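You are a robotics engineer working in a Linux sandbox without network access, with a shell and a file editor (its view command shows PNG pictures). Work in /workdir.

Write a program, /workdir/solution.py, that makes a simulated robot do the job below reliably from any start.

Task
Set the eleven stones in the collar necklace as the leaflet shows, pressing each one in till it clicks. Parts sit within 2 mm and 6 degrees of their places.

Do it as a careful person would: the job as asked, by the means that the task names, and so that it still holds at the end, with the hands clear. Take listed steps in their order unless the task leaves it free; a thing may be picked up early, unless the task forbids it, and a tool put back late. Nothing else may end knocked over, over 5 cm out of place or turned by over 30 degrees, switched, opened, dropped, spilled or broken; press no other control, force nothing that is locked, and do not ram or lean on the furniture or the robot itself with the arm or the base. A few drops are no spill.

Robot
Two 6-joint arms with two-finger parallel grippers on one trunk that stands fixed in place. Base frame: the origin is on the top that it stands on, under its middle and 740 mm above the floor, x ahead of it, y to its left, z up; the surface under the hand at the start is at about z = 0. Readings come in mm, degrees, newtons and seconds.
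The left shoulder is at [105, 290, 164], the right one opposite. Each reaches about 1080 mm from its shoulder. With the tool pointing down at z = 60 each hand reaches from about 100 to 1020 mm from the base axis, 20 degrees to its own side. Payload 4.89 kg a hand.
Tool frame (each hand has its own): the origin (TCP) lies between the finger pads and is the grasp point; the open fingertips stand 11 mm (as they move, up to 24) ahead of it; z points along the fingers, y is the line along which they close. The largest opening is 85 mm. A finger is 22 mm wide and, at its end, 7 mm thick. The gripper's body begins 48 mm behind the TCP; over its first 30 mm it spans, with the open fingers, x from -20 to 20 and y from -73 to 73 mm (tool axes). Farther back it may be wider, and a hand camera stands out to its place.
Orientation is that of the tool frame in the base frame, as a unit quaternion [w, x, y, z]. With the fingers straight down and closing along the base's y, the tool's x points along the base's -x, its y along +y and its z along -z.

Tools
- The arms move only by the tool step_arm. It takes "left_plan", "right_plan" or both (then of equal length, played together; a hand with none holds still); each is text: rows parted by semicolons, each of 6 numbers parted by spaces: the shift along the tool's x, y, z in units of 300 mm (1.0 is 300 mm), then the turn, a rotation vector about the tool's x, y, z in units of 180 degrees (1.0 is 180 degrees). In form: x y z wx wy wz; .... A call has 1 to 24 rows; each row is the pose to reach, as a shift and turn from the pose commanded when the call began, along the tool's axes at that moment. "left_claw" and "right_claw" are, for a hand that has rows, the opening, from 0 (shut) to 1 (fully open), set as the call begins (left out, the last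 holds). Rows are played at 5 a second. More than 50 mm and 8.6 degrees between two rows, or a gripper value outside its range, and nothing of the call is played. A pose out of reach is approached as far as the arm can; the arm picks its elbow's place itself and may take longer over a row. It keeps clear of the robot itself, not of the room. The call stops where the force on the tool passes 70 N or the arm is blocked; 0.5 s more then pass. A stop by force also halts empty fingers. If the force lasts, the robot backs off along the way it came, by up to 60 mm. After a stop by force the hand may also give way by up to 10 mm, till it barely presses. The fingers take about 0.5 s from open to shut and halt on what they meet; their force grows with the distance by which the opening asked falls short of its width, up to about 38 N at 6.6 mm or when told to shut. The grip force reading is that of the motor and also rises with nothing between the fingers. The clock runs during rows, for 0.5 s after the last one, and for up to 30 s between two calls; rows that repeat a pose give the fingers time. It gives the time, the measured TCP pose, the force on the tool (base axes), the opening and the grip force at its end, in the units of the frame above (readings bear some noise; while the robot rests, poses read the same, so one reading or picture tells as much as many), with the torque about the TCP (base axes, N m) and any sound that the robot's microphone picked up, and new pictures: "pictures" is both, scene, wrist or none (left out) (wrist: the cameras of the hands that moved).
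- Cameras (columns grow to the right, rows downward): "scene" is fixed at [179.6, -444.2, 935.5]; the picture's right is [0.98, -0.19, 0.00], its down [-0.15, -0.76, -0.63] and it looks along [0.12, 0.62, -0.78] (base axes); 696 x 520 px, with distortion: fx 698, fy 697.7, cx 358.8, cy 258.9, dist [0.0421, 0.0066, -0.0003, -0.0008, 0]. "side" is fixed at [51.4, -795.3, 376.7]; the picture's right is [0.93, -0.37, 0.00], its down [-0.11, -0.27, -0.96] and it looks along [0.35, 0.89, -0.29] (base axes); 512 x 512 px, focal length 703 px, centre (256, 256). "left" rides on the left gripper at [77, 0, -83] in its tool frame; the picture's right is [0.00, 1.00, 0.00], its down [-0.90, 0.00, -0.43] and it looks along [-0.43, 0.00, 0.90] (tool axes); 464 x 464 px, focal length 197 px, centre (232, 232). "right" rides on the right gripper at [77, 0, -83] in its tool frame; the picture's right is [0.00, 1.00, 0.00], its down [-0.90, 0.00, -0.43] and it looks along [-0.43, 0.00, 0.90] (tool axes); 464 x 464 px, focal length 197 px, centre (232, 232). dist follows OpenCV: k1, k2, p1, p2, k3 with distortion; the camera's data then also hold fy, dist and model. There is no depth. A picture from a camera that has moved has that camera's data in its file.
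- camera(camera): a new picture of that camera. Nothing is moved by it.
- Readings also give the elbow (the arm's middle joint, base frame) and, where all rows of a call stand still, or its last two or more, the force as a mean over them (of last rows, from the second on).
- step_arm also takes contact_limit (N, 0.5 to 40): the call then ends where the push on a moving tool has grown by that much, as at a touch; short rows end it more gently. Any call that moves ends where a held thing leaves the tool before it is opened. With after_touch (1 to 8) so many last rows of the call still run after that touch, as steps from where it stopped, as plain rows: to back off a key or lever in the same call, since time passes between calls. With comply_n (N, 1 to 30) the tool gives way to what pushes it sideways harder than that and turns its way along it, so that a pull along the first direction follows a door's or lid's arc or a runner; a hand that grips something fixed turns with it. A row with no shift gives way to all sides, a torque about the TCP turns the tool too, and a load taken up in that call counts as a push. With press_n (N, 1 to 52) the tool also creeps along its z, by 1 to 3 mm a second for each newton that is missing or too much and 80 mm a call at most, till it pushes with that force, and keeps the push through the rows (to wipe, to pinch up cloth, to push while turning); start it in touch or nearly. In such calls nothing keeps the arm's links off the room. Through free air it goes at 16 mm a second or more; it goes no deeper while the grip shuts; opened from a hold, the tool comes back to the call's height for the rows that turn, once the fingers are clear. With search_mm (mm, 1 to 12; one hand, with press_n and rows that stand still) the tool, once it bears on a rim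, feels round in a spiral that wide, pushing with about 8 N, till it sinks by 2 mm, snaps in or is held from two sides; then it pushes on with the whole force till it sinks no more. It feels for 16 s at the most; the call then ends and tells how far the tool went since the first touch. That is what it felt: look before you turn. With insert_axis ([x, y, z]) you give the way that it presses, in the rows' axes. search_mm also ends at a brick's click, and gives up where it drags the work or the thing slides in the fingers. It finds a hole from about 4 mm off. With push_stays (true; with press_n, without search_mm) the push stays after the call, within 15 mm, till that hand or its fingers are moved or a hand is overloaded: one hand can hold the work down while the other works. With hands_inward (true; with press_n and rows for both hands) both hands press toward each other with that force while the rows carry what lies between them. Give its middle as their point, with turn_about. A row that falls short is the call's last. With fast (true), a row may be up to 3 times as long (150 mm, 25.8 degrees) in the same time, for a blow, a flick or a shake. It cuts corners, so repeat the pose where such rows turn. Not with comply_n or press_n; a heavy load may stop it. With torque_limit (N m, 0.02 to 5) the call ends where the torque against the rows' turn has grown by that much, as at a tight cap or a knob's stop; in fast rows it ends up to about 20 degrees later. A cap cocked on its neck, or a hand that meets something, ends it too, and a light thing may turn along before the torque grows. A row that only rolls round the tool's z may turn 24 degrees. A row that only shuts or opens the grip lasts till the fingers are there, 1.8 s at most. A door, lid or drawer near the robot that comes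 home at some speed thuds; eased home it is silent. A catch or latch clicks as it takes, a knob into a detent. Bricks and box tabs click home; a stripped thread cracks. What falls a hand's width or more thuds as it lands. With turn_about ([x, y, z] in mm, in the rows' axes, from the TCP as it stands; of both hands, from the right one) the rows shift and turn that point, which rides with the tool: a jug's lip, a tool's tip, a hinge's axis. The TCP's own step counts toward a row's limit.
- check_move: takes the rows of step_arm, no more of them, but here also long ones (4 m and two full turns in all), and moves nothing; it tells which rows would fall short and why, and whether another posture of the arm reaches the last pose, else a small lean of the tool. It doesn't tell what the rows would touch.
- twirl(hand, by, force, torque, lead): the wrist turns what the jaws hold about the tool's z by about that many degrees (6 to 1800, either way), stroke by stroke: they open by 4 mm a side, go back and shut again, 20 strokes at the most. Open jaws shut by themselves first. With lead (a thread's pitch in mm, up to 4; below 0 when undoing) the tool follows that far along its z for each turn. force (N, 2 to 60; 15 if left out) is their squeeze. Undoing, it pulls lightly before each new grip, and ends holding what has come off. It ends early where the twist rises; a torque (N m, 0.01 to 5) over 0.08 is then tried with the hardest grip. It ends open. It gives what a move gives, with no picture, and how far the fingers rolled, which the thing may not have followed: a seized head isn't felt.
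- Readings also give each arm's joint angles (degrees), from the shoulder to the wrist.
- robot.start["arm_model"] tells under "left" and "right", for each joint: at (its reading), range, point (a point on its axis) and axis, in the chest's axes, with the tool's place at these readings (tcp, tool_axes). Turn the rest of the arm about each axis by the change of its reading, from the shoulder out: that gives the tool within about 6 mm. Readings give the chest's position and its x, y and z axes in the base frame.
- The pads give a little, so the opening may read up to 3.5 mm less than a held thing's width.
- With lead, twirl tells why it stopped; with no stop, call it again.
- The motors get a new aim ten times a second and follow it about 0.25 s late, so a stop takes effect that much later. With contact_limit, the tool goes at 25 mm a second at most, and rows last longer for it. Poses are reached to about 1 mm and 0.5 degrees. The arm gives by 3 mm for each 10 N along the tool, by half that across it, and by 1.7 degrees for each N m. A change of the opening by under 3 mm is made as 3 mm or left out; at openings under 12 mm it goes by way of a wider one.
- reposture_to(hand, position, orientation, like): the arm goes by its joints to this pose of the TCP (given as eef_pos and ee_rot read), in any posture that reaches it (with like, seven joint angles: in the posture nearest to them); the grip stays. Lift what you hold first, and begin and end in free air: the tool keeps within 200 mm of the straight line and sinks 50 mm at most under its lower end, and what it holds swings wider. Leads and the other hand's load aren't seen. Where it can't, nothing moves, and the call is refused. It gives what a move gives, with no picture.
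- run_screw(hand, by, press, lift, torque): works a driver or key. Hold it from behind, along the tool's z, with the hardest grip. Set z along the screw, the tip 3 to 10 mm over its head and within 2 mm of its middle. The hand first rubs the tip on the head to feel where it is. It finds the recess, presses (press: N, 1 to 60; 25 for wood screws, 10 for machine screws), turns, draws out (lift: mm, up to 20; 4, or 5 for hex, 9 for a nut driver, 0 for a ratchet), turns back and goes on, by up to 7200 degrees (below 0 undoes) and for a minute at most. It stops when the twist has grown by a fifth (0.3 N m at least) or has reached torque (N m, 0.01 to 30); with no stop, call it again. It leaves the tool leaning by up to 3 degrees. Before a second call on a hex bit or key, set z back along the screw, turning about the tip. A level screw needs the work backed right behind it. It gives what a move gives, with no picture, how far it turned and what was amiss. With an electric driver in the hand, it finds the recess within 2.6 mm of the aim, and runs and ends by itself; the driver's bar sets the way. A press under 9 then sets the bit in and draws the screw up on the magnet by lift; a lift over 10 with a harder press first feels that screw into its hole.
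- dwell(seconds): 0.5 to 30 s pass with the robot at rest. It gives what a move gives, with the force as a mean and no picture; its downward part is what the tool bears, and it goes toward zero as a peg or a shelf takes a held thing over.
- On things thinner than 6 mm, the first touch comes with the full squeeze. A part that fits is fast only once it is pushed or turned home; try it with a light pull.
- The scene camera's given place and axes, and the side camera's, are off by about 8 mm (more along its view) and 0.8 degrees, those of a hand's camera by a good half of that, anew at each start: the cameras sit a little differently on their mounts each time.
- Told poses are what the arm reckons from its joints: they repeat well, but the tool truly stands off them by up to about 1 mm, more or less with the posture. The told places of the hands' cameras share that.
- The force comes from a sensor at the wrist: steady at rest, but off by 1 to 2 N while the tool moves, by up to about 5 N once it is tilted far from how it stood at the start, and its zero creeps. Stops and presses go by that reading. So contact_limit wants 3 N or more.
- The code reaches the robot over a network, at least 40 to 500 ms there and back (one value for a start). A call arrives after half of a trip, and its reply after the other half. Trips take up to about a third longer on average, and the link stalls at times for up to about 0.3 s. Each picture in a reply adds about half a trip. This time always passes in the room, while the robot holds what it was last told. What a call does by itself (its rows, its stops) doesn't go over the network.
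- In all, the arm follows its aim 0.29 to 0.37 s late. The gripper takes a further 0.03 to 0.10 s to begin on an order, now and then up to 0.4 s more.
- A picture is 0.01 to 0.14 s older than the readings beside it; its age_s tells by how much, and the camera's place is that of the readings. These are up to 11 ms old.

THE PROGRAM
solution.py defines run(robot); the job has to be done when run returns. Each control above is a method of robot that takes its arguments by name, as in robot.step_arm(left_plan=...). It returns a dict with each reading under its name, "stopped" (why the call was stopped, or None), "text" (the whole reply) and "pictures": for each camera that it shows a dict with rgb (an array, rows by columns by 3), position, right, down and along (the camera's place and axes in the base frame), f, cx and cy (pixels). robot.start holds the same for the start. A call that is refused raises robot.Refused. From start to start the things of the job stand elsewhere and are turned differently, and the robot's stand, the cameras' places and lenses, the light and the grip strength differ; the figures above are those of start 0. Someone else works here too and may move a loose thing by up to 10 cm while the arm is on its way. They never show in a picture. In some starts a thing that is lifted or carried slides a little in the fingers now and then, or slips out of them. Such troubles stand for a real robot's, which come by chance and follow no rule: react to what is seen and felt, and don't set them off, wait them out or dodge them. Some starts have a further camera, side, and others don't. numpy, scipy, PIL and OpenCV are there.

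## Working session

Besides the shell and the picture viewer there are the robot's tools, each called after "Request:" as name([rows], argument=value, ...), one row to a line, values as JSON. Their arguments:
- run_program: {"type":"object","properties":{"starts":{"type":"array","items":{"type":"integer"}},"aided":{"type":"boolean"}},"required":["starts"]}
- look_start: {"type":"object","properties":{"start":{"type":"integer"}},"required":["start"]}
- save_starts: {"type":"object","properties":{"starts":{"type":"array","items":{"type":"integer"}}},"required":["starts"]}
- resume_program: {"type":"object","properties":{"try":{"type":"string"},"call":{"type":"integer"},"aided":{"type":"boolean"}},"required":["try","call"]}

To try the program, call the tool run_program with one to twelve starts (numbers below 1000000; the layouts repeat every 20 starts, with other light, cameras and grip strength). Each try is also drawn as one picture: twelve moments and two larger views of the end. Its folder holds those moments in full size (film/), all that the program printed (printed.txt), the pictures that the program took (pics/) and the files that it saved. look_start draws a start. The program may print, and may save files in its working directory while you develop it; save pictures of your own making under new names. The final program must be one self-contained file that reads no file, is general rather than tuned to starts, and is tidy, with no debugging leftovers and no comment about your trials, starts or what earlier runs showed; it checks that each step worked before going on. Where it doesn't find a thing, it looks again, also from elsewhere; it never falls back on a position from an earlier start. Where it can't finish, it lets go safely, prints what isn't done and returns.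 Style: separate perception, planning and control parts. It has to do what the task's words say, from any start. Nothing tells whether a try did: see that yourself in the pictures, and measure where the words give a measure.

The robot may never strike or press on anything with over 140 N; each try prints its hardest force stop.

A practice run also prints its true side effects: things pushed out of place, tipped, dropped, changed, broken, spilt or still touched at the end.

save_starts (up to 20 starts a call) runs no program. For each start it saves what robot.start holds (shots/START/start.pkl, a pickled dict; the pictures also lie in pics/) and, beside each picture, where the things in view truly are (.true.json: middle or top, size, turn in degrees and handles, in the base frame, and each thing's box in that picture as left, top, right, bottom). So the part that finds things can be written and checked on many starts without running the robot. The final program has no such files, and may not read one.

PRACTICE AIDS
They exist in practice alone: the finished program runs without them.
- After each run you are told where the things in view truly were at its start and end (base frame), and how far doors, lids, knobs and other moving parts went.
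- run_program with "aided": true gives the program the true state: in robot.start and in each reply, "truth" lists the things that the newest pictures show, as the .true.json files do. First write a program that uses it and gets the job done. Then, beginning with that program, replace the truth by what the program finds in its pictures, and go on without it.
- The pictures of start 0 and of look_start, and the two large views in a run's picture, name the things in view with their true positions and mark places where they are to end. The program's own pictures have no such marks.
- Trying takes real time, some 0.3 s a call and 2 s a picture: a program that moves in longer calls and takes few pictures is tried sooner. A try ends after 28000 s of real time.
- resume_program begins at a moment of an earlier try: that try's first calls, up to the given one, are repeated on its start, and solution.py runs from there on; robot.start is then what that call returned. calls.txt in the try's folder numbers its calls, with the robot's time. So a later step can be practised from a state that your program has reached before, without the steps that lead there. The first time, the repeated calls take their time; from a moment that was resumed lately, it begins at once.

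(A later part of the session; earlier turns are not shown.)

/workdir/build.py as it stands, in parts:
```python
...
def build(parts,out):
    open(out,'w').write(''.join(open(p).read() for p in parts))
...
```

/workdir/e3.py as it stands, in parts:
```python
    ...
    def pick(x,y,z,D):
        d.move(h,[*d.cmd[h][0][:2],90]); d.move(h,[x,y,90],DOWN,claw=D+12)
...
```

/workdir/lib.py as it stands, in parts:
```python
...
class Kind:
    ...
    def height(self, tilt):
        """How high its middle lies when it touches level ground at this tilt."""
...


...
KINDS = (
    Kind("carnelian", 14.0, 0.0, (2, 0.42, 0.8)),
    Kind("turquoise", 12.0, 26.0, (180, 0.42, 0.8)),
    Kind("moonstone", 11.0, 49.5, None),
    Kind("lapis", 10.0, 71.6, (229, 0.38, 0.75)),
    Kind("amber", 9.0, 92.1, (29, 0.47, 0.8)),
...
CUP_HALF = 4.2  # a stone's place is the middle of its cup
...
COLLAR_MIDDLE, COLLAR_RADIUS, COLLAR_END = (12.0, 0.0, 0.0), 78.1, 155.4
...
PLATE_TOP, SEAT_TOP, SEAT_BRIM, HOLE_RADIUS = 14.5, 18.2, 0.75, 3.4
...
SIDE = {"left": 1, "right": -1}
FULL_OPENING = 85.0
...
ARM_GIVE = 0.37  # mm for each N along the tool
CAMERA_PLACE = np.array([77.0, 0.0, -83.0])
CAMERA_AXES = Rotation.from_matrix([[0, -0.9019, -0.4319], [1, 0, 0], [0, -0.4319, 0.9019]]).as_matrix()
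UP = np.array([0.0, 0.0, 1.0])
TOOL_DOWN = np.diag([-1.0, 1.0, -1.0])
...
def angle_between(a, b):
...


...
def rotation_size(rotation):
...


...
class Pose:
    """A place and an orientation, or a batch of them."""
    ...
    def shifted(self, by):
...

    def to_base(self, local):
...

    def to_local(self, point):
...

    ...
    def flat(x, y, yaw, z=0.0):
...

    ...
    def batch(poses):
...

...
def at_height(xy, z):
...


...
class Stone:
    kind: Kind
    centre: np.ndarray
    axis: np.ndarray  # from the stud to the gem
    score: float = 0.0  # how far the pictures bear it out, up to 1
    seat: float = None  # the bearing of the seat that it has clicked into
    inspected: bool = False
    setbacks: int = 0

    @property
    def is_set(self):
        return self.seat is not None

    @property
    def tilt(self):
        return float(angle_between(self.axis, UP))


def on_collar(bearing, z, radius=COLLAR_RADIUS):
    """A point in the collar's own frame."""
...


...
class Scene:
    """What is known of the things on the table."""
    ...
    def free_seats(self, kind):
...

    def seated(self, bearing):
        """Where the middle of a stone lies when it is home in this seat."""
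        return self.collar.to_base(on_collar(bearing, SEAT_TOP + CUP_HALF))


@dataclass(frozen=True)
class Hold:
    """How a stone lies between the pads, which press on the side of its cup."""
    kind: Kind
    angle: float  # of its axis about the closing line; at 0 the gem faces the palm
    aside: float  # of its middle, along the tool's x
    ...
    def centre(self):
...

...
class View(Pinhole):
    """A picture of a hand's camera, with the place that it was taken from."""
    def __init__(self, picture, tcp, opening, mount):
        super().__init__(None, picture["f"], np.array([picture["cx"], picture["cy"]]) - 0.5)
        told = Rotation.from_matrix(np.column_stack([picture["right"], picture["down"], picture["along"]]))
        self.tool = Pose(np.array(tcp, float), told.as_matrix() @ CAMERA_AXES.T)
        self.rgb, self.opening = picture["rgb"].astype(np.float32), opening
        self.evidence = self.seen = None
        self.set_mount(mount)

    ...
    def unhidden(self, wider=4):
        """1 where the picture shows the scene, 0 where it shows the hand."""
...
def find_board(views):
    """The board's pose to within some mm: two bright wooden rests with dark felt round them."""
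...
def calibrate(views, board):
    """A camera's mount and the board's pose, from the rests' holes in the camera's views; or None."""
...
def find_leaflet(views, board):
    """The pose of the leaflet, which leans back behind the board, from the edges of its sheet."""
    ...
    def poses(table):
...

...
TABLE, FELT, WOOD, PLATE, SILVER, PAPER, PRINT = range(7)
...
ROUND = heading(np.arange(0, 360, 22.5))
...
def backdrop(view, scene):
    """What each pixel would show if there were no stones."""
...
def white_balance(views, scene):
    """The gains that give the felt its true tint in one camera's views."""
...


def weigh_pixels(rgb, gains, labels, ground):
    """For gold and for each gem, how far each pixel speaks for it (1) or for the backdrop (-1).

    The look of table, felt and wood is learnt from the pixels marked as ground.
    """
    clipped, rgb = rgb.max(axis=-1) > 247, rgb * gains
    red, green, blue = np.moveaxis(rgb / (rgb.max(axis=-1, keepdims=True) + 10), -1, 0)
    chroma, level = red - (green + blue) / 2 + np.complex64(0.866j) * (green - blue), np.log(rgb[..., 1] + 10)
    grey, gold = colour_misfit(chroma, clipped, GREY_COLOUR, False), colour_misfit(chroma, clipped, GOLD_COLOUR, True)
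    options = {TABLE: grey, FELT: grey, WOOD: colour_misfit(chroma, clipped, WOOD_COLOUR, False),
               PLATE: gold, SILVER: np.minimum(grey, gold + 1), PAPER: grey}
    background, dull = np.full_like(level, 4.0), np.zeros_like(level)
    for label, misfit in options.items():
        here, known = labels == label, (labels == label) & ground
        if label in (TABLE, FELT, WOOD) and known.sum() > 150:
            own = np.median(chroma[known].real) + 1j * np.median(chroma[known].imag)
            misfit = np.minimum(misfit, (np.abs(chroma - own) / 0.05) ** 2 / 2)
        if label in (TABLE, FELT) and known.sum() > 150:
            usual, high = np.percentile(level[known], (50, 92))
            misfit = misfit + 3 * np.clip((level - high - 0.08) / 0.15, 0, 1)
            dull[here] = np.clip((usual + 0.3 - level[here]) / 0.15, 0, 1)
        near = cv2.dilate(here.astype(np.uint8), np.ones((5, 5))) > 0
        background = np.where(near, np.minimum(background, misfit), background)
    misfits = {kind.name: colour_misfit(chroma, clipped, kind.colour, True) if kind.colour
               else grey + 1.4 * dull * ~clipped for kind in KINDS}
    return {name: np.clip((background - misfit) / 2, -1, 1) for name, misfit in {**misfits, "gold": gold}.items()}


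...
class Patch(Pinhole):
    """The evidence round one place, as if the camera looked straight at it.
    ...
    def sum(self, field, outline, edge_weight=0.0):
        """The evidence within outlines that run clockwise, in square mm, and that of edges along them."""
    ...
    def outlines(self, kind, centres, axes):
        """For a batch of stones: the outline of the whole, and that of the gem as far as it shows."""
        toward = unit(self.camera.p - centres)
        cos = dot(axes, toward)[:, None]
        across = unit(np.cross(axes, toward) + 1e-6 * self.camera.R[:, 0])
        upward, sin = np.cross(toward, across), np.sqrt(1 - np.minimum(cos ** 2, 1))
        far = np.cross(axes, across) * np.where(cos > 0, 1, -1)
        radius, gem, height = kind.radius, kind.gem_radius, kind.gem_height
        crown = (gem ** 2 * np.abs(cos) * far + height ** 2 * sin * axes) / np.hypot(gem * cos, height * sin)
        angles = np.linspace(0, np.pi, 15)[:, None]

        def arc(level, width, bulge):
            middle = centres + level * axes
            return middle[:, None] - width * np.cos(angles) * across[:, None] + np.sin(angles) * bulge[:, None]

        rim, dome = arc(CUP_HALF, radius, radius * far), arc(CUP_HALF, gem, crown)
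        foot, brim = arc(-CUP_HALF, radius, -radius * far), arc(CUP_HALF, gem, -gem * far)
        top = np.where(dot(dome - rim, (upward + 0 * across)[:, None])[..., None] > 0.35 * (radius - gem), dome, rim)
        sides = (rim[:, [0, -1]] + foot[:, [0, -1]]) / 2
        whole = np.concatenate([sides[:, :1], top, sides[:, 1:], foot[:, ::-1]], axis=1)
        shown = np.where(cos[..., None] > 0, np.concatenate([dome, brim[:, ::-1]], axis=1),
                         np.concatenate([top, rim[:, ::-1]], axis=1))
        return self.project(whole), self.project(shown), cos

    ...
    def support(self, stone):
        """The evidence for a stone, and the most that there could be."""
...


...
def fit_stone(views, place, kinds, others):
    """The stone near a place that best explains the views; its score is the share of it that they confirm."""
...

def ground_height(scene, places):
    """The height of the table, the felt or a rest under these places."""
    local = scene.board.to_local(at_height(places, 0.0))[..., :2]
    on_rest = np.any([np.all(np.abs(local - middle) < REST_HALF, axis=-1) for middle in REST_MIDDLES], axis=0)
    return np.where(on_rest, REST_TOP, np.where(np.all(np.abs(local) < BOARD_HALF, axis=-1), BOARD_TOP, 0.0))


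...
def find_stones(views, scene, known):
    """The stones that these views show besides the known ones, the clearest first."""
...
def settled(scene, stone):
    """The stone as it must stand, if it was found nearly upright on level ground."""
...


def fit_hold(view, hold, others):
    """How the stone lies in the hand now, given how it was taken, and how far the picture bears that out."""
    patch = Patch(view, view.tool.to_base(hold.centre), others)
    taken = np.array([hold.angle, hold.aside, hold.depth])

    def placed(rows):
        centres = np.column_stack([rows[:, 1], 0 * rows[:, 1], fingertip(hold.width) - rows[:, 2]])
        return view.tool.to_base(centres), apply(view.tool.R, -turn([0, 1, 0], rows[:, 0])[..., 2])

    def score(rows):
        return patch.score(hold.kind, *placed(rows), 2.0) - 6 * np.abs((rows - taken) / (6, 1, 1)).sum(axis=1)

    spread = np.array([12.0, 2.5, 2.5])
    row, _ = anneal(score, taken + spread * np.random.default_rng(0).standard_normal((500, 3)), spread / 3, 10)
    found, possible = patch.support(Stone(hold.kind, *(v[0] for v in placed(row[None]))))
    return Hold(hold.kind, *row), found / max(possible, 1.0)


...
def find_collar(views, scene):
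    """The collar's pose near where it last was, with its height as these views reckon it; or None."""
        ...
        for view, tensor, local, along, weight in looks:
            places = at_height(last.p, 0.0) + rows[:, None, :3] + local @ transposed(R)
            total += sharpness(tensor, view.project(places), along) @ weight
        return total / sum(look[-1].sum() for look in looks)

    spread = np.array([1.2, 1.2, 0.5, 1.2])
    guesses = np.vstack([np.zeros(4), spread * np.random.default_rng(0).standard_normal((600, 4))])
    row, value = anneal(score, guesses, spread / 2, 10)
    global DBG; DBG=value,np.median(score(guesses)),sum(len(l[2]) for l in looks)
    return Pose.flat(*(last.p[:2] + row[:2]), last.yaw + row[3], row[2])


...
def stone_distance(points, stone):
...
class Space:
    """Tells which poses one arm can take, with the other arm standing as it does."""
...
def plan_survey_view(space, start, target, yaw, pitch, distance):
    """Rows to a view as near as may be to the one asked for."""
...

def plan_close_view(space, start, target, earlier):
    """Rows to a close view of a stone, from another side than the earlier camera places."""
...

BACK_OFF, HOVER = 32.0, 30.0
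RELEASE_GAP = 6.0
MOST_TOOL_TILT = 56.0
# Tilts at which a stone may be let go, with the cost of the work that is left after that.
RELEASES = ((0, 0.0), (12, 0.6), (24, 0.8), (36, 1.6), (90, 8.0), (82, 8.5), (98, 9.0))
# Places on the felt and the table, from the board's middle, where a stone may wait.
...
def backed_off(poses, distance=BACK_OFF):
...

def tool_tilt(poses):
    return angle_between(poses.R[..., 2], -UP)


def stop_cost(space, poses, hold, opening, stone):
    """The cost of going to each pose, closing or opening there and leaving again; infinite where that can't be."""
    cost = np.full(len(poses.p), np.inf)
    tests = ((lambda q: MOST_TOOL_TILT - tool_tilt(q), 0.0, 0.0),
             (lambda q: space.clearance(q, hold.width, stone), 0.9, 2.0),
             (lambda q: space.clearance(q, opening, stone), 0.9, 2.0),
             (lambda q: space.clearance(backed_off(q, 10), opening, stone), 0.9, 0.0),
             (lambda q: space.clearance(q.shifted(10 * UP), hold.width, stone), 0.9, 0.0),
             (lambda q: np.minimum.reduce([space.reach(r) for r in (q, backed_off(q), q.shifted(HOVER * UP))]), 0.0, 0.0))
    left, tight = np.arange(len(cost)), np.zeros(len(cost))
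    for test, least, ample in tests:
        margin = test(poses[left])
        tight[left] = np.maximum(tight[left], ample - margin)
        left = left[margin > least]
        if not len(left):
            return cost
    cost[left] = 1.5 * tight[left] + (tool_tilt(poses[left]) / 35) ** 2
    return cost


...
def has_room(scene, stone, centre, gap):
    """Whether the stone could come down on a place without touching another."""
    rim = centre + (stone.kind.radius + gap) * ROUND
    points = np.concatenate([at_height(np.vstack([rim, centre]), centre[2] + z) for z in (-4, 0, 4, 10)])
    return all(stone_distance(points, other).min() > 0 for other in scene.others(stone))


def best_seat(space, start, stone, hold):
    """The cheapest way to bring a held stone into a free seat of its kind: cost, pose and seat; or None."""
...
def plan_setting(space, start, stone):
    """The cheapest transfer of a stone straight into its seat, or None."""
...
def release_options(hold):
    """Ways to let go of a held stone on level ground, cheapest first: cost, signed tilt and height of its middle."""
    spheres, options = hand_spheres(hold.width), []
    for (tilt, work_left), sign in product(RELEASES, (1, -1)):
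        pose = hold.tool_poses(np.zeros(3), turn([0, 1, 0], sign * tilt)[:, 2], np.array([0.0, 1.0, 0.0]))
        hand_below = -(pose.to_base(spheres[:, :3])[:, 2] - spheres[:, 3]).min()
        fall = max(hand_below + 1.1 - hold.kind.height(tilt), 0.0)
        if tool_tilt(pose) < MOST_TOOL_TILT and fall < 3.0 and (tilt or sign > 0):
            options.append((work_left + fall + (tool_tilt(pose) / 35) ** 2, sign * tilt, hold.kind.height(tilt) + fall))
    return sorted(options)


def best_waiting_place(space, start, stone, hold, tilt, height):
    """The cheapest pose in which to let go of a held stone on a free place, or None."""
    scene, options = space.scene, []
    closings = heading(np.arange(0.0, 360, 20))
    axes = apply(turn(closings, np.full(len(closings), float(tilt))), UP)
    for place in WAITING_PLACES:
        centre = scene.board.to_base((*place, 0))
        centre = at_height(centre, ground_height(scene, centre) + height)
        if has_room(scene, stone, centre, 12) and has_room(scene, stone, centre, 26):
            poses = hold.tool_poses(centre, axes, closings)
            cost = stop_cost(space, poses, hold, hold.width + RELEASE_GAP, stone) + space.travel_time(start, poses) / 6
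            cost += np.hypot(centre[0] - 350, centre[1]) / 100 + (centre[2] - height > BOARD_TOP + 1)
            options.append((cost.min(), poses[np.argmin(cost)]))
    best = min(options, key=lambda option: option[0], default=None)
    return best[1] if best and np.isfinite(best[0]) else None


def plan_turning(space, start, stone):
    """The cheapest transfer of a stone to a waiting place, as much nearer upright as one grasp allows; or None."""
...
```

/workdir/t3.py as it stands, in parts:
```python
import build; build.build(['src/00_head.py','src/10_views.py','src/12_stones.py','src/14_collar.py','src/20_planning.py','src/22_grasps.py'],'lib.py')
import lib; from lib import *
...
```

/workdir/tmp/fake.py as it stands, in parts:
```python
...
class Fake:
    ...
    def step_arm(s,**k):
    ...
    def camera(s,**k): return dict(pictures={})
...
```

```bash
cd /workdir && python3 - <<'E'
import re
def sub(path, old, new, count=1):
    s=open(path).read()
    assert old in s, (path, old)
    open(path,'w').write(s.replace(old,new,count))

# ---- head
sub('src/00_head.py','''    inspected: bool = False
    setbacks: int = 0
''','''    gauged: bool = False  # whether the fingers have measured its size
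''')
sub('src/00_head.py','''    def seated(self, bearing):
        """Where the middle of a stone lies when it is home in this seat."""
        return self.collar.to_base(on_collar(bearing, SEAT_TOP + CUP_HALF))
''','''    def seated(self, bearing):
        """Where the middle of a stone lies when it is home in this seat."""
        return self.collar.to_base(on_collar(bearing, SEAT_TOP + CUP_HALF))

    def place_collar(self, pose):
        self.collar = pose
        for stone in self.stones:
            if stone.is_set:
                stone.centre, stone.axis = self.seated(stone.seat), UP
''')
# ---- views
sub('src/10_views.py','''        self.evidence = self.seen = None
''','''        self.gains = self.labels = self.seen = None
''')
s=open('src/10_views.py').read()
s=re.sub(r'    global DBG.*\n','',s); open('src/10_views.py','w').write(s)
# ---- stones
sub('src/12_stones.py','''def weigh_pixels(''','''def prepared(view, scene, gains):
    """The view, with what is needed to find stones and the collar in it."""
    view.gains, view.labels = gains, backdrop(view, scene)
    view.seen = view.unhidden(2) * (view.labels != PRINT)
    return view


def weigh_pixels(''')
sub('src/12_stones.py','(upward + 0 * across)[:, None]','upward[:, None]')
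sub('src/12_stones.py','''def ground_height(''','''def confirmation(view, stone, others):
    """How far one view bears a stone out, from -1 to 1; 0 where it doesn't show the place."""
    found, possible = Patch(view, stone.centre, others).support(stone)
    return found / max(possible, 40.0)


def ground_height(''')
sub('src/12_stones.py','''    found, possible = patch.support(Stone(hold.kind, *(v[0] for v in placed(row[None]))))
    return Hold(hold.kind, *row), found / max(possible, 1.0)''','''    stone = Stone(hold.kind, *(batch[0] for batch in placed(row[None])))
    return Hold(hold.kind, *row), confirmation(view, stone, others)''')
# ---- collar
sub('src/14_collar.py','''    global DBG; DBG=value,np.median(score(guesses)),sum(len(l[2]) for l in looks)
''','''    if value < np.median(score(guesses)) + 0.06 or abs(row[2]) > 2.0:
        return None
''')
# ---- grasps
sub('src/22_grasps.py','''BACK_OFF, HOVER = 32.0, 30.0
''','''BACK_OFF = 32.0
CARRY_HEIGHT = 55.0  # of a carried stone's middle
''')
sub('src/22_grasps.py','''def tool_tilt(''','''def lifted(poses, hold):
    """The poses raised straight up till the held stone is at carrying height."""
    return poses.shifted(np.maximum(CARRY_HEIGHT - poses.to_base(hold.centre)[..., 2:], 0.0) * UP)


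def tool_tilt(''')
sub('src/22_grasps.py','q.shifted(HOVER * UP))','lifted(q, hold))')
sub('src/22_grasps.py','''RELEASES = ((0, 0.0), (12, 0.6), (24, 0.8), (36, 1.6), (90, 8.0), (82, 8.5), (98, 9.0))''',
'''RELEASES = ((0, 0.0), (12, 0.6), (24, 0.8), (36, 1.6), (90, 8.0), (82, 8.5), (98, 9.0), (180, 20.0), (160, 20.0))''')
sub('src/22_grasps.py','(tilt or sign > 0)','(tilt % 180 or sign > 0)')
sub('src/22_grasps.py','''    rim = centre + (stone.kind.radius + gap) * ROUND
    points = np.concatenate([at_height(np.vstack([rim, centre]), centre[2] + z) for z in (-4, 0, 4, 10)])
    return all(stone_distance(points, other).min() > 0 for other in scene.others(stone))
''','''    disc = np.concatenate([centre + radius * ROUND for radius in np.linspace(0, stone.kind.radius + gap, 5)])
    points = np.concatenate([disc + z * UP for z in (-4, 0, 4, 10)])
    return all(stone_distance(points, other).min() > 0 for other in scene.others(stone))
''')
sub('src/22_grasps.py','if has_room(scene, stone, centre, 12) and has_room(scene, stone, centre, 26):','if has_room(scene, stone, centre, 26):')
s=open('src/22_grasps.py').read()
s+='''

def plan_putting_down(space, start, stone, hold):
    """The best pose in which to let go of a stone that is already in the hand, or None."""
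    places = (best_waiting_place(space, start, stone, hold, tilt, height) for _, tilt, height in release_options(hold))
    return next(filter(None, places), None)


# ======================================================================================
# Planning: what to move next
# ======================================================================================


def due_kind(scene):
    """The kind of the leaflet's first step that isn't done, or None."""
    return next((kind for kind in KINDS if scene.free_seats(kind)), None)


def seat_distance(scene, kind, stone):
    return min(np.linalg.norm(stone.centre - scene.seated(bearing)) for bearing in scene.free_seats(kind))


def next_stone(scene, kind):
    """The handiest stone of a kind; failing that, one whose gem is hidden and which may be of that kind; or None."""
    fitting = [stone for stone in scene.loose if stone.kind is kind]
    doubtful = [stone for stone in scene.loose if stone.tilt > 60 and not stone.gauged]
    return min(fitting or doubtful, key=lambda stone: stone.tilt + seat_distance(scene, kind, stone) / 10, default=None)


def stones_to_move(space, start, stone, kind):
    """The stones worth moving to get this one set, in the order in which to try them."""
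    scene = space.scene
    others = [other for other in scene.loose if other is not stone]
    at_seats = [other for other in others if seat_distance(scene, kind, other) < 50]
    if at_seats and not best_seat(space, start, replace_in_place(stone, kind), Hold(kind, 0.0, 0.0, 1.6)):
        return sorted(at_seats, key=lambda other: seat_distance(scene, kind, other))
    near = [other for other in others if np.linalg.norm(other.centre - stone.centre) < 60]
    return [stone] + sorted(near, key=lambda other: np.linalg.norm(other.centre - stone.centre))
'''
s=s.replace("if at_seats and not best_seat(space, start, replace_in_place(stone, kind), Hold(kind, 0.0, 0.0, 1.6)):","if at_seats and stone.kind is kind and not best_seat(space, start, stone, Hold(kind, 0.0, 0.0, 1.6)):")
open('src/22_grasps.py','w').write(s)
E
cat > src/30_arm.py <<'E'


# ======================================================================================
# Control: one arm
# ======================================================================================

TOUCH = 4.0  # the push at which a careful move stops


class Setback(Exception):
    """A step didn't work out; the job goes on from a fresh look."""


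class Arm:
    """Moves one arm, always reckoning from the pose that it last read."""

    def __init__(self, robot, hand):
        self.robot, self.hand, self.reply = robot, hand, robot.start
        self.mount, self.gains = Pose(CAMERA_PLACE, CAMERA_AXES), None
        self.clicks = 0

    @property
    def pose(self):
        w, x, y, z = self.reply[f"{self.hand}_ee_rot"]
        return Pose(np.array(self.reply[f"{self.hand}_eef_pos"], float), Rotation.from_quat([x, y, z, w]).as_matrix())

    @property
    def width(self):
        return self.reply[f"{self.hand}_gripper_width"]

    def play(self, rows, opening=None, **options):
        """One call of step_arm; tells why it was stopped, if it was."""
        start, rows = self.pose, Pose.batch(rows)
        turns = Rotation.from_matrix(start.R.T @ rows.R).as_rotvec() / np.pi
        table = np.hstack([start.to_local(rows.p) / 300, turns])
        options[f"{self.hand}_plan"] = ";".join(" ".join(f"{v:.6f}" for v in row) for row in table)
        if opening is not None:
            options[f"{self.hand}_claw"] = opening / FULL_OPENING
        try:
            self.reply = self.robot.step_arm(**options)
        except self.robot.Refused as refusal:
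            raise Setback(f"a move was refused: {refusal}")
        self.clicks += any(sound in str(self.reply.get("heard")) for sound in ("snap", "click"))
        return self.reply["stopped"]

    def line(self, goal, step=40.0):
        """Rows straight to a pose."""
        start = self.pose
        vector = Rotation.from_matrix(start.R.T @ goal.R).as_rotvec()
        count = int(np.ceil(max(np.linalg.norm(goal.p - start.p) / step, np.degrees(np.linalg.norm(vector)) / 7.5, 1)))
        return [Pose(start.p + share * (goal.p - start.p), start.R @ Rotation.from_rotvec(share * vector).as_matrix())
                for share in np.arange(1, count + 1) / count]

    def follow(self, rows, opening=None, picture=False):
        """Goes along rows through free air."""
        rows = rows + rows[-1:] * (2 if picture else 1)
        for first in range(0, len(rows), 22):
            wanted = "wrist" if picture and first + 22 >= len(rows) else "none"
            if self.play(rows[first:first + 22], None if first else opening, pictures=wanted):
                raise Setback(f"the {self.hand} arm was stopped: {self.reply['stopped']}")
        if np.linalg.norm(self.pose.p - rows[-1].p) > 6 or rotation_size(self.pose.R.T @ rows[-1].R) > 3:
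            raise Setback(f"the {self.hand} arm fell short")

    def look(self, rows, opening=None):
        """Goes along rows, and returns the view from their end."""
        self.follow(rows, opening, picture=True)
        return View(self.reply["pictures"][self.hand], self.pose.p, self.width, self.mount)

    def creep(self, goal, step, force=TOUCH):
        """Goes straight toward a pose till it is there or pushes with the force; tells whether it was stopped."""
        step = max(step, np.linalg.norm(goal.p - self.pose.p) / 23)
        return bool(self.play(self.line(goal, step) + [goal], contact_limit=force))

    def grip(self, opening):
        self.play([self.pose] * 2, opening)

    def press(self, force):
        """Pushes straight down up to a force, and eases off again."""
        goal = self.pose.shifted(-(force * ARM_GIVE + 5) * UP)
        if not self.creep(goal, 1.0, force):
            self.play([self.pose.shifted(self.pose.p - goal.p)] * 2)

    def feel_for_hole(self, force):
        """Feels round for a hole under what it holds and presses it in; tells whether it found one."""
        down = [round(float(v), 4) for v in self.pose.R.T @ -UP]
        return bool(self.play([self.pose] * 3, press_n=force, search_mm=5, insert_axis=down))

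    def withdraw(self, goal):
        """Leaves a place where it may still be pressing on something."""
        self.play(self.line(goal, 12.0) + [goal])
E
cat > src/32_job.py <<'E'


# ======================================================================================
# Control: the job
# ======================================================================================

PARKING = np.array([420.0, 290.0, 400.0])  # of the left hand; the right one's is its mirror image
# The left hand's round of views: a target from the board's middle, the tool's yaw and pitch, and the distance.
ROUND_OF_VIEWS = (((-12, 187), 0, 0, 190), ((-130, 210), 0, 25, 230), ((-130, 30), 40, 15, 220),
                  ((0, 40), 90, 0, 200), ((60, 270), -60, -10, 200), ((70, 110), 0, -15, 190))
PRESSES = (26.0, 39.0)
MOST_STEPS, MOST_SETBACKS = 70, 16


class Job:
    def __init__(self, robot):
        self.scene = Scene()
        self.arms = [Arm(robot, hand) for hand in SIDE]
        self.random = np.random.default_rng(0)
        self.setbacks = 0
        self.lost_at = None  # where a stone was last seen before a setback

    # ---- getting about

    def other(self, arm):
        return self.arms[arm is self.arms[0]]

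    def space(self, arm):
        return Space(self.scene, arm.hand, self.other(arm).pose)

    def route(self, arm, goal, opening, carried=None):
        rows = self.space(arm).route(arm.pose, goal, opening, carried)
        if rows is None:
            raise Setback(f"the {arm.hand} hand finds no free way")
        return rows

    def park(self, arm):
        goal = Pose(PARKING * (1, SIDE[arm.hand], 1), TOOL_DOWN)
        if np.linalg.norm(arm.pose.p - goal.p) > 10:
            arm.follow(self.route(arm, goal, FULL_OPENING), FULL_OPENING)

    def arms_for(self, stone):
        """Both arms, the one on the stone's side first."""
        return sorted(self.arms, key=lambda arm: -SIDE[arm.hand] * stone.centre[1])

    def scatter(self, spread):
        """A random offset that gives other views after a setback, and none before."""
        return self.random.uniform(-1, 1, np.shape(spread)) * spread * (self.setbacks > 0)

    # ---- looking

    def look(self, arm, rows, opening=None):
        return prepared(arm.look(rows, opening), self.scene, arm.gains)

    def look_from_above(self):
        """Finds the board and the leaflet roughly, from high above the table."""
        views, offset = [], self.scatter((60, 0, 30))
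        for arm in self.arms:
            arm.follow(arm.line(Pose(at_height(arm.pose.p, PARKING[2]), arm.pose.R)), FULL_OPENING)
        for arm in self.arms:
            views.append(arm.look(arm.line(Pose((PARKING + offset) * (1, SIDE[arm.hand], 1), TOOL_DOWN))))
        board = find_board(views)
        if board is None:
            raise Setback("the board isn't found")
        self.scene.board, self.scene.leaflet = board, find_leaflet(views, board)
        self.scene.collar = Pose(board.to_base(COLLAR_MIDDLE), board.R)

    def look_round(self, arm):
        """Views of the arm's side of the table, and of the place where a stone was lost if that is on this side."""
        side, views = SIDE[arm.hand], []
        wishes = [(self.scene.board.to_base((x, side * y, 15) + self.scatter((40, 40, 0))), side * yaw, pitch, distance)
                  for (x, y), yaw, pitch, distance in ROUND_OF_VIEWS]
        if self.lost_at is not None and side * self.lost_at[1] > 0:
            wishes += [(at_height(self.lost_at, 15.0), yaw + self.scatter(30), 5, 230) for yaw in (-60, 60)]
        self.park(self.other(arm))
        for wish in wishes:
            rows = plan_survey_view(self.space(arm), arm.pose, *wish)
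            if rows:
                views.append(arm.look(rows, FULL_OPENING))
        return views

    def calibrate_cameras(self, rounds):
        """Finds each camera's true mount and colours, and with them the board's exact place."""
        fits = [calibrate(views, self.scene.board) for views in rounds]
        if None in fits:
            raise Setback("too few of the rests' holes are seen")
        boards = [board for _, board in fits]
        board = Pose.flat(*np.mean([(*board.p[:2], board.yaw) for board in boards], axis=0))
        self.scene.board, self.scene.collar = board, Pose(board.to_base(COLLAR_MIDDLE), board.R)
        for arm, views, (mount, _) in zip(self.arms, rounds, fits):
            arm.mount, arm.gains = mount, white_balance(views, self.scene)

    def survey(self):
        """Finds everything afresh."""
        scene, calibrated = self.scene, self.arms[0].gains is not None
        if not calibrated:
            self.look_from_above()
        rounds = [self.look_round(arm) for arm in self.arms]
        if not calibrated:
            self.calibrate_cameras(rounds)
        scene.leaflet = find_leaflet(sum(rounds, []), scene.board)
        views = [prepared(view, scene, arm.gains) for arm, views in zip(self.arms, rounds) for view in views]
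        scene.stones = [stone for stone in scene.stones if stone.is_set]
        scene.stones += [settled(scene, stone) for stone in find_stones(views, scene, scene.stones)]
        scene.place_collar(find_collar(views, scene) or scene.collar)

    def refit(self, stone, views):
        """Brings what is known of a stone up to date; tells whether the views, and the last above all, show it."""
        others = self.scene.others(stone)
        found = fit_stone(views, stone.centre, [stone.kind] if stone.gauged else KINDS, others)
        if not found or found.score < 0.33 or confirmation(views[-1], found, others) < 0:
            return False
        found = settled(self.scene, found)
        stone.kind, stone.centre, stone.axis, stone.score = found.kind, found.centre, found.axis, found.score
        return True

    def inspect(self, arm, stone):
        """Finds from close by what a stone is and just how it lies; returns the views, or None if there are too few."""
        self.lost_at = stone.centre
        for _ in range(3):
            views = []
            for _ in range(2 if stone.tilt < 15 else 3):
                rows = plan_close_view(self.space(arm), arm.pose, stone.centre, [view.camera.p for view in views])
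                if rows is None:
                    return None
                views.append(self.look(arm, rows, FULL_OPENING))
            if self.refit(stone, views):
                return views
            strays = find_stones(views, self.scene, self.scene.others(stone))
            if not strays:
                break
            stone.centre, stone.axis = strays[0].centre, strays[0].axis
        raise Setback(f"a {stone.kind.name} isn't where it was")

    # ---- handling a stone

    def aim(self, arm, stone, kind, views):
        """Plans a stone's transfer and stands ready over it, having seen that it is still there; or None."""
        for _ in range(3):
            space, planned = self.space(arm), replace(stone)
            transfer = stone.kind is kind and plan_setting(space, arm.pose, stone) or plan_turning(space, arm.pose, stone)
            if transfer is None:
                return None
            views.append(self.look(arm, self.route(arm, backed_off(transfer.pick), transfer.opening), transfer.opening))
            if not self.refit(stone, views):
                raise Setback(f"a {stone.kind.name} isn't where it was")
            moved = stone.centre - planned.centre
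            if stone.kind is planned.kind and np.linalg.norm(moved) < 1.5 and angle_between(stone.axis, planned.axis) < 5:
                break
        return replace(transfer, pick=transfer.pick.shifted(moved))

    def take(self, arm, stone, transfer):
        """Grips and lifts a stone; tells whether it has, which it hasn't if the stone proves to be of another size."""
        if not arm.creep(transfer.pick.shifted(-2 * transfer.pick.R[:, 2]), 4.0):
            arm.creep(transfer.pick, 1.0)
        if np.linalg.norm(arm.pose.p - transfer.pick.p) > 1.8:
            raise Setback(f"the fingers met something on their way to a {stone.kind.name}")
        arm.grip(0.0)
        gauged = min(KINDS, key=lambda kind: abs(2 * kind.radius - 0.3 - arm.width))
        if abs(2 * gauged.radius - 0.3 - arm.width) > 1.1:
            raise Setback(f"the fingers missed a {stone.kind.name}")
        stone.kind, stone.gauged = gauged, True
        if gauged is not transfer.hold.kind:
            self.let_go(arm)
            return False
        arm.withdraw(lifted(arm.pose, transfer.hold))
        self.check_grip(arm, stone, transfer.hold)
        return True

    def check_grip(self, arm, stone, hold):
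        """Makes sure that the stone is still between the fingers, and notes where it is."""
        stone.centre, stone.axis = arm.pose.to_base(hold.centre), arm.pose.R @ hold.axis
        self.lost_at = stone.centre
        if arm.width < hold.width - 3:
            raise Setback(f"a {stone.kind.name} slipped out of the fingers")

    def carry(self, arm, stone, hold, place):
        """Brings a stone over a place; returns the view there, and the hold as that shows it."""
        view = self.look(arm, self.route(arm, lifted(place, hold), hold.width, stone))
        seen, score = fit_hold(view, hold, self.scene.others(stone))
        hold = seen if score > 0.2 else hold
        self.check_grip(arm, stone, hold)
        return view, hold

    def let_go(self, arm):
        arm.grip(arm.width + RELEASE_GAP + 0.3)
        arm.withdraw(backed_off(arm.pose))

    def put_down(self, arm, stone, hold, place):
        """Sets a held stone down on a waiting place."""
        self.carry(arm, stone, hold, place)
        if not arm.creep(place.shifted(4 * UP), 4.0):
            arm.creep(place.shifted(-5 * UP), 0.7)
        self.check_grip(arm, stone, hold)
        if arm.pose.p[2] > place.p[2] + 7:
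            arm.withdraw(lifted(arm.pose, hold))
            raise Setback("a waiting place isn't free")
        self.let_go(arm)

    def press_home(self, arm, place):
        """Lowers a held stone's stud into the seat and presses; tells whether the stud is in its hole."""
        clicks = arm.clicks
        if not arm.creep(place.shifted(7 * UP), 4.0):
            arm.follow([place.shifted(7 * UP)])
            arm.creep(place.shifted(-5 * UP), 1.0)
        if arm.pose.p[2] > place.p[2] + 7.5:
            return False
        if arm.pose.p[2] > place.p[2] + 2.3 and not arm.feel_for_hole(PRESSES[0]):
            return False
        for force in PRESSES:
            if arm.clicks == clicks:
                arm.press(force)
        return arm.clicks > clicks or arm.pose.p[2] < place.p[2] + 2.3

    def insert(self, arm, stone, transfer):
        """Sets a held stone in a seat, or puts it down again for a better grasp."""
        scene, hold, place, clicks = self.scene, transfer.hold, transfer.place, arm.clicks
        for _ in range(4):
            view, hold = self.carry(arm, stone, hold, place)
            scene.place_collar(find_collar([view], scene) or scene.collar)
            best = best_seat(self.space(arm), arm.pose, stone, hold)
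            if best is None:
                break
            _, place, seat = best
            if np.linalg.norm((place.p - arm.pose.p)[:2]) > 8 or rotation_size(arm.pose.R.T @ place.R) > 22:
                continue
            arm.follow(arm.line(lifted(place, hold)))
            if self.press_home(arm, place):
                self.check_grip(arm, stone, hold)
                self.let_go(arm)
                if arm.clicks > clicks:
                    stone.seat = seat
                    scene.place_collar(scene.collar)
                    print(f"set a {stone.kind.name}")
                    return
                raise Setback(f"a {stone.kind.name} didn't click")
            arm.withdraw(lifted(arm.pose, hold))
        place = plan_putting_down(self.space(arm), arm.pose, stone, hold)
        if place is None:
            raise Setback(f"there is no place for a {stone.kind.name}")
        self.put_down(arm, stone, hold, place)

    def advance(self, kind):
        """Makes one transfer that brings a stone of this kind nearer to its seat."""
        wanted = next_stone(self.scene, kind)
        if wanted is None:
            raise Setback(f"a {kind.name} is missing")
        first = self.arms_for(wanted)[0]
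        self.park(self.other(first))
        for stone in stones_to_move(self.space(first), first.pose, wanted, kind):
            for arm in self.arms_for(stone):
                self.park(self.other(arm))
                views = self.inspect(arm, stone)
                transfer = views and self.aim(arm, stone, kind, views)
                if not transfer:
                    continue
                if not self.take(arm, stone, transfer):
                    return
                if transfer.seat is None:
                    return self.put_down(arm, stone, transfer.hold, transfer.place)
                return self.insert(arm, stone, transfer)
        raise Setback(f"there is no way to take a {kind.name}")

    # ---- the whole job

    def free_hand(self, arm):
        """Lowers whatever the hand still holds till it touches, lets go and backs off."""
        if arm.pose.p[2] < 150:
            if arm.width < 30 and arm.reply[f"{arm.hand}_grasp_force"] > 10:
                if arm.width > 10:
                    arm.creep(Pose(at_height(arm.pose.p, 10.0), arm.pose.R), 3.0)
                self.let_go(arm)
            else:
                arm.withdraw(backed_off(arm.pose))

    def work(self):
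        fresh = False
        for _ in range(MOST_STEPS):
            try:
                if not fresh:
                    self.survey()
                    fresh = True
                kind = due_kind(self.scene)
                if kind is None:
                    return
                self.advance(kind)
            except Setback as setback:
                print(setback)
                self.setbacks, fresh = self.setbacks + 1, False
                for arm in self.arms:
                    self.free_hand(arm)
                if self.setbacks >= MOST_SETBACKS:
                    return

    def leave(self):
        for arm in self.arms:
            self.park(arm)


def run(robot):
    job = Job(robot)
    job.work()
    job.leave()
    left = [kind.name for kind in KINDS for _ in job.scene.free_seats(kind)]
    print("not set: " + ", ".join(left) if left else "all eleven stones are set")
E
cat > dbg.py <<'E'


# ---------------- development wrapper (not part of the final program)
import pickle as _pk, time as _tm, traceback as _tb
np.set_printoptions(precision=1, suppress=True, linewidth=200)
_LOG = open('log.txt', 'w'); _REC = []; _J = {}
def _now():
    return max(a.reply['t'] for a in _J['job'].arms)
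def _log(*a):
    print('%6.1f' % _now(), *a, file=_LOG, flush=True)
_print = print
def print(*a, **k):
    if 'file' in k: return _print(*a, **k)
    _log('##', *a)
    if not str(a[0]).startswith('set a'): _print('%.0f' % _now(), *[str(x)[:150] for x in a])
def _truth(p):
    a = max(_J['job'].arms, key=lambda a: a.reply['t'])
    T = [t for t in a.reply.get('truth') or [] if 'stone' in t['name']]
    if not T: return ''
    t = min(T, key=lambda t: np.linalg.norm(np.array(t['centre']) - p))
    return 'TRUE %s %s t%d' % (t['name'][:4], np.array(t['centre']) - p, t['tilt'])
def _st(s): return '%s %s t%.0f s%.2f' % (s.kind.name[:4], s.centre, s.tilt, s.score)
def _hs(h): return '(%.1f %.1f %.1f)' % (h.angle, h.aside, h.depth)
def _wrap(owner, name, after):
    f = owner[name] if isinstance(owner, dict) else getattr(owner, name)
    def g(*a, **k):
        t0 = _tm.process_time(); r = f(*a, **k); after(r, _tm.process_time() - t0, *a, **k); return r
    owner.__setitem__(name, g) if isinstance(owner, dict) else setattr(owner, name, g)
def _slim(v):
    return dict(rgb=v.rgb.astype(np.uint8), f=v.f, centre=v.centre, tool=(v.tool.p, v.tool.R), camera=(v.camera.p, v.camera.R), opening=v.opening, gains=v.gains, n=getattr(v, 'n', -1))
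def _scene():
    s = _J['job'].scene
    return dict(board=(s.board.p, s.board.R), collar=(s.collar.p, s.collar.R), leaflet=(s.leaflet.p, s.leaflet.R), stones=[(t.kind.name, t.centre, t.axis, t.seat) for t in s.stones])
_VIEWS = []
def _looked(v, dt, arm, *a, **k):
    v.n = len(_VIEWS); _VIEWS.append((v, arm.hand, arm.reply.get('truth')))
_wrap(Arm, 'look', _looked)
def _played(r, dt, arm, rows, opening=None, **k):
    _J['calls'] = _J.get('calls', 0) + 1
    if 'contact_limit' in k or 'press_n' in k or r or opening == 0 or arm.reply.get('heard'):
        _log('   #%d' % _J['calls'], arm.hand[0], 'lim', k.get('contact_limit'), k.get('press_n', ''), 'err', arm.pose.p - rows[-1].p, 'z %.1f' % arm.pose.p[2], 'F', arm.reply[arm.hand + '_ft_force'], 'w', arm.width, arm.reply.get('heard', ''), (r or '')[31:75], arm.reply.get('the %s tool went since the first touch' % arm.hand, ''))
_wrap(Arm, 'play', _played)
_G = globals()
def _refit(r, dt, job, stone, views):
    _log('refit', r, _st(stone), [v.n for v in views], _truth(stone.centre))
    _REC.append(('refit', r, [v.n for v in views], job.scene.stones.index(stone), _scene()))
_wrap(Job, 'refit', _refit)
_wrap(Job, 'survey', lambda r, dt, job: (_log('survey %.0fs' % dt, len(_VIEWS), job.scene.collar.p, *['\n          ' + _st(s) for s in job.scene.loose]), _REC.append(('survey', len(_VIEWS), _scene()))))
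def _plan(tag):
    def f(p, dt, space, start, stone):
        _log(tag, space.hand, '%.1fs' % dt, p and 'hold %s gap %.0f tilts %.0f %.0f end %.0f cost %.1f seat %s' % (_hs(p.hold), p.opening - p.hold.width, tool_tilt(p.pick), tool_tilt(p.place), angle_between(p.place.R @ p.hold.axis, UP), p.cost, p.seat))
        if tag == 'turn': _J['turns'] = _J.get('turns', 0) + 1
    return f
_wrap(_G, 'plan_setting', _plan('setting')); _wrap(_G, 'plan_turning', _plan('turn'))
def _hold(r, dt, view, hold, others):
    _log('hold', _hs(hold), '->', _hs(r[0]), '%.2f' % r[1], view.n, _truth(view.tool.to_base(hold.centre)))
    _REC.append(('hold', view.n, (hold.kind.name, hold.angle, hold.aside, hold.depth), (r[0].angle, r[0].aside, r[0].depth), _scene()))
_wrap(_G, 'fit_hold', _hold)
_wrap(_G, 'find_collar', lambda r, dt, views, scene: _log('collar', r and (r.p - at_height(scene.collar.p, 0.), round(r.yaw - scene.collar.yaw, 1))))
_wrap(Job, 'press_home', lambda r, dt, job, arm, place: (_log('home', r, arm.pose.p - place.p, 'tool axes', place.to_local(arm.pose.p)), _REC.append(('home', r, (arm.pose.p, arm.pose.R), (place.p, place.R)))))
_init = Job.__init__
def _newinit(self, robot): _init(self, robot); _J['job'] = self
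Job.__init__ = _newinit
_run = run
def run(robot):
    try: _run(robot)
    except Exception: _print(_tb.format_exc()[-900:])
    _print('t %.0f calls %d views %d turns %d cpu %.0f' % (_now(), _J['calls'], len(_VIEWS), _J.get('turns', 0), _tm.process_time()))
    _pk.dump(dict(rec=_REC, views=[(_slim(v), h, t) for v, h, t in _VIEWS]), open('data.pkl', 'wb'))
E
cat > mk.sh <<'E'
#!/bin/sh
P="src/00_head.py src/10_views.py src/12_stones.py src/14_collar.py src/20_planning.py src/22_grasps.py src/30_arm.py src/32_job.py"
python3 build.py lib.py $P
if [ "$1" = final ]; then python3 build.py solution.py $P; else python3 build.py solution.py $P dbg.py; fi
python3 -c "import ast;ast.parse(open('solution.py').read())"
E
chmod +x mk.sh; ./mk.sh; df -h /workdir | tail -1
```

```text
/dev/vda        252G  2.2G   79G   3% /
```

Request:
run_program(starts=[0,4,1,9], aided=true)

```text
start 0: the program ran to its end; ended at 589 s after 239 calls; force stops 0; side effects: none; picture: runs/011_start0/film.png
truly, at the start (base frame, mm): carnelian stone middle [265.0, 20.0, 21.0], turned 11.0 degrees; turquoise stone middle [278.0, -15.0, 21.0], turned -178.0 degrees; turquoise stone middle [195.0, 271.0, 9.0], turned -21.0 degrees; moonstone stone middle [236.0, -64.0, 20.0], turned 11.0 degrees; moonstone stone middle [319.0, -274.0, 8.0], turned 91.0 degrees; lapis stone middle [221.0, -225.0, 8.0], turned -29.0 degrees; lapis stone middle [282.0, 316.0, 8.0], turned -173.0 degrees; amber stone middle [382.0, 136.0, 20.0], turned -43.0 degrees; amber stone middle [207.0, 31.0, 8.0], turned -136.0 degrees; jade stone middle [263.0, 79.0, 20.0], turned -47.0 degrees; jade stone middle [436.0, 242.0, 20.0], turned 29.0 degrees; collar necklace leaflet middle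 [630.0, 84.0, 133.0], turned -90.0 degrees; setting board middle [355.0, 35.0, 10.0], turned -90.0 degrees; collar necklace middle [357.0, 35.0, 16.0], turned -90.0 degrees
truly, at the end (base frame, mm): carnelian stone middle [289.0, 32.0, 23.0], turned 39.0 degrees; turquoise stone middle [296.0, -2.0, 23.0], turned -171.0 degrees; turquoise stone middle [298.0, 66.0, 23.0], turned -112.0 degrees; moonstone stone middle [315.0, -28.0, 23.0], turned 22.0 degrees; moonstone stone middle [318.0, 91.0, 23.0], turned -90.0 degrees; lapis stone middle [340.0, -43.0, 22.0], turned 81.0 degrees; lapis stone middle [345.0, 105.0, 22.0], turned 77.0 degrees; amber stone middle [368.0, -48.0, 22.0], turned -124.0 degrees; amber stone middle [372.0, 108.0, 22.0], turned -66.0 degrees; jade stone middle [397.0, 102.0, 22.0], turned -37.0 degrees; jade stone middle [393.0, -43.0, 22.0], turned 68.0 degrees; collar necklace leaflet middle [630.0, 84.0, 133.0], turned -90.0 degrees
589 all eleven stones are set
t 589 calls 239 views 81 turns 0 cpu 25

start 4: the program ran to its end; ended at 541 s after 227 calls; force stops 0; side effects: none; picture: runs/011_start4/film.png
truly, at the start (base frame, mm): carnelian stone middle [292.0, 317.0, 9.0], turned -162.0 degrees; turquoise stone middle [193.0, -69.0, 9.0], turned 169.0 degrees; turquoise stone middle [219.0, 189.0, 9.0], turned 109.0 degrees; moonstone stone middle [473.0, 263.0, 20.0], turned -55.0 degrees; moonstone stone middle [198.0, -225.0, 8.0], turned 66.0 degrees; lapis stone middle [430.0, -275.0, 8.0], turned -9.0 degrees; lapis stone middle [244.0, 44.0, 20.0], turned 72.0 degrees; amber stone middle [250.0, 241.0, 20.0], turned -43.0 degrees; amber stone middle [387.0, 150.0, 20.0], turned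 141.0 degrees; jade stone middle [364.0, -258.0, 8.0], turned 39.0 degrees; jade stone middle [433.0, -88.0, 20.0], turned -174.0 degrees; collar necklace leaflet middle [618.0, 37.0, 133.0], turned -92.0 degrees; setting board middle [355.0, 35.0, 10.0], turned -90.0 degrees; collar necklace middle [357.0, 35.0, 16.0], turned -90.0 degrees
truly, at the end (base frame, mm): carnelian stone middle [290.0, 29.0, 23.0], turned 169.0 degrees; turquoise stone middle [297.0, -5.0, 23.0], turned 179.0 degrees; turquoise stone middle [297.0, 63.0, 23.0], turned 169.0 degrees; moonstone stone middle [317.0, 88.0, 23.0], turned -145.0 degrees; moonstone stone middle [317.0, -30.0, 23.0], turned 82.0 degrees; lapis stone middle [343.0, 103.0, 22.0], turned 70.0 degrees; lapis stone middle [343.0, -45.0, 22.0], turned 122.0 degrees; amber stone middle [370.0, 107.0, 22.0], turned 2.0 degrees; amber stone middle [370.0, -49.0, 22.0], turned 60.0 degrees; jade stone middle [396.0, 102.0, 22.0], turned 130.0 degrees; jade stone middle [395.0, -44.0, 22.0], turned 175.0 degrees; collar necklace leaflet middle [618.0, 37.0, 133.0], turned -92.0 degrees
205 a moonstone isn't where it was
541 all eleven stones are set
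t 541 calls 227 views 80 turns 1 cpu 30

start 1: the program ran to its end; ended at 744 s after 282 calls; force stops 0; side effects: none; picture: runs/011_start1/film.png
truly, at the start (base frame, mm): carnelian stone middle [356.0, 207.0, 9.0], turned 1.0 degrees; turquoise stone middle [247.0, -339.0, 9.0], turned 173.0 degrees; turquoise stone middle [456.0, 212.0, 9.0], turned -54.0 degrees; moonstone stone middle [239.0, 154.0, 20.0], turned -144.0 degrees; moonstone stone middle [251.0, -122.0, 20.0], turned -82.0 degrees; lapis stone middle [414.0, -339.0, 8.0], turned -129.0 degrees; lapis stone middle [301.0, 47.0, 20.0], turned -40.0 degrees; amber stone middle [220.0, 69.0, 9.0], turned 91.0 degrees; amber stone middle [292.0, -181.0, 20.0], turned 73.0 degrees; jade stone middle [215.0, -56.0, 8.0], turned 67.0 degrees; jade stone middle [455.0, -179.0, 20.0], turned -112.0 degrees; collar necklace leaflet middle [615.0, -6.0, 133.0], turned -85.0 degrees; setting board middle [355.0, -65.0, 10.0], turned -90.0 degrees; collar necklace middle [357.0, -65.0, 16.0], turned -90.0 degrees
truly, at the end (base frame, mm): carnelian stone middle [288.0, -64.0, 23.0], turned -51.0 degrees; turquoise stone middle [294.0, -99.0, 23.0], turned -160.0 degrees; turquoise stone middle [298.0, -30.0, 23.0], turned -106.0 degrees; moonstone stone middle [318.0, -6.0, 23.0], turned -116.0 degrees; moonstone stone middle [312.0, -125.0, 23.0], turned -94.0 degrees; lapis stone middle [338.0, -141.0, 22.0], turned 22.0 degrees; lapis stone middle [345.0, 7.0, 22.0], turned -82.0 degrees; amber stone middle [365.0, -146.0, 22.0], turned 168.0 degrees; amber stone middle [372.0, 10.0, 22.0], turned 152.0 degrees; jade stone middle [397.0, 4.0, 22.0], turned 107.0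 degrees; jade stone middle [390.0, -142.0, 22.0], turned -115.0 degrees
333 a lapis isn't where it was
744 all eleven stones are set
t 744 calls 282 views 103 turns 5 cpu 44

start 9: the program ran to its end; ended at 790 s after 305 calls; force stops 0; side effects: none; picture: runs/011_start9/film.png
truly, at the start (base frame, mm): carnelian stone middle [317.0, 240.0, 9.0], turned 144.0 degrees; turquoise stone middle [391.0, -317.0, 21.0], turned 12.0 degrees; turquoise stone middle [283.0, -139.0, 21.0], turned -102.0 degrees; moonstone stone middle [188.0, 84.0, 8.0], turned -99.0 degrees; moonstone stone middle [465.0, -276.0, 20.0], turned -86.0 degrees; lapis stone middle [474.0, -327.0, 10.0], turned 33.0 degrees; lapis stone middle [206.0, 24.0, 8.0], turned 9.0 degrees; amber stone middle [353.0, 187.0, 20.0], turned 140.0 degrees; amber stone middle [252.0, -38.0, 20.0], turned 173.0 degrees; jade stone middle [499.0, -160.0, 8.0], turned 128.0 degrees; jade stone middle [422.0, 219.0, 8.0], turned -171.0 degrees; collar necklace leaflet middle [603.0, -45.0, 133.0], turned -90.0 degrees; setting board middle [355.0, -65.0, 10.0], turned -90.0 degrees; collar necklace middle [357.0, -65.0, 16.0], turned -90.0 degrees
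truly, at the end (base frame, mm): carnelian stone middle [290.0, -65.0, 23.0], turned 69.0 degrees; turquoise stone middle [294.0, -100.0, 23.0], turned 37.0 degrees; turquoise stone middle [301.0, -32.0, 23.0], turned -87.0 degrees; moonstone stone middle [311.0, -127.0, 23.0], turned -73.0 degrees; moonstone stone middle [323.0, -9.0, 23.0], turned -100.0 degrees; lapis stone middle [336.0, -144.0, 22.0], turned 121.0 degrees; lapis stone middle [350.0, 3.0, 22.0], turned -176.0 degrees; amber stone middle [363.0, -150.0, 22.0], turned 43.0 degrees; amber stone middle [378.0, 5.0, 22.0], turned 34.0 degrees; jade stone middle [388.0, -148.0, 22.0], turned 149.0 degrees; jade stone middle [403.0, -3.0, 22.0], turned 77.0 degrees; collar necklace leaflet middle [603.0, -45.0, 133.0], turned -90.0 degrees
790 all eleven stones are set
t 790 calls 305 views 103 turns 8 cpu 64
```

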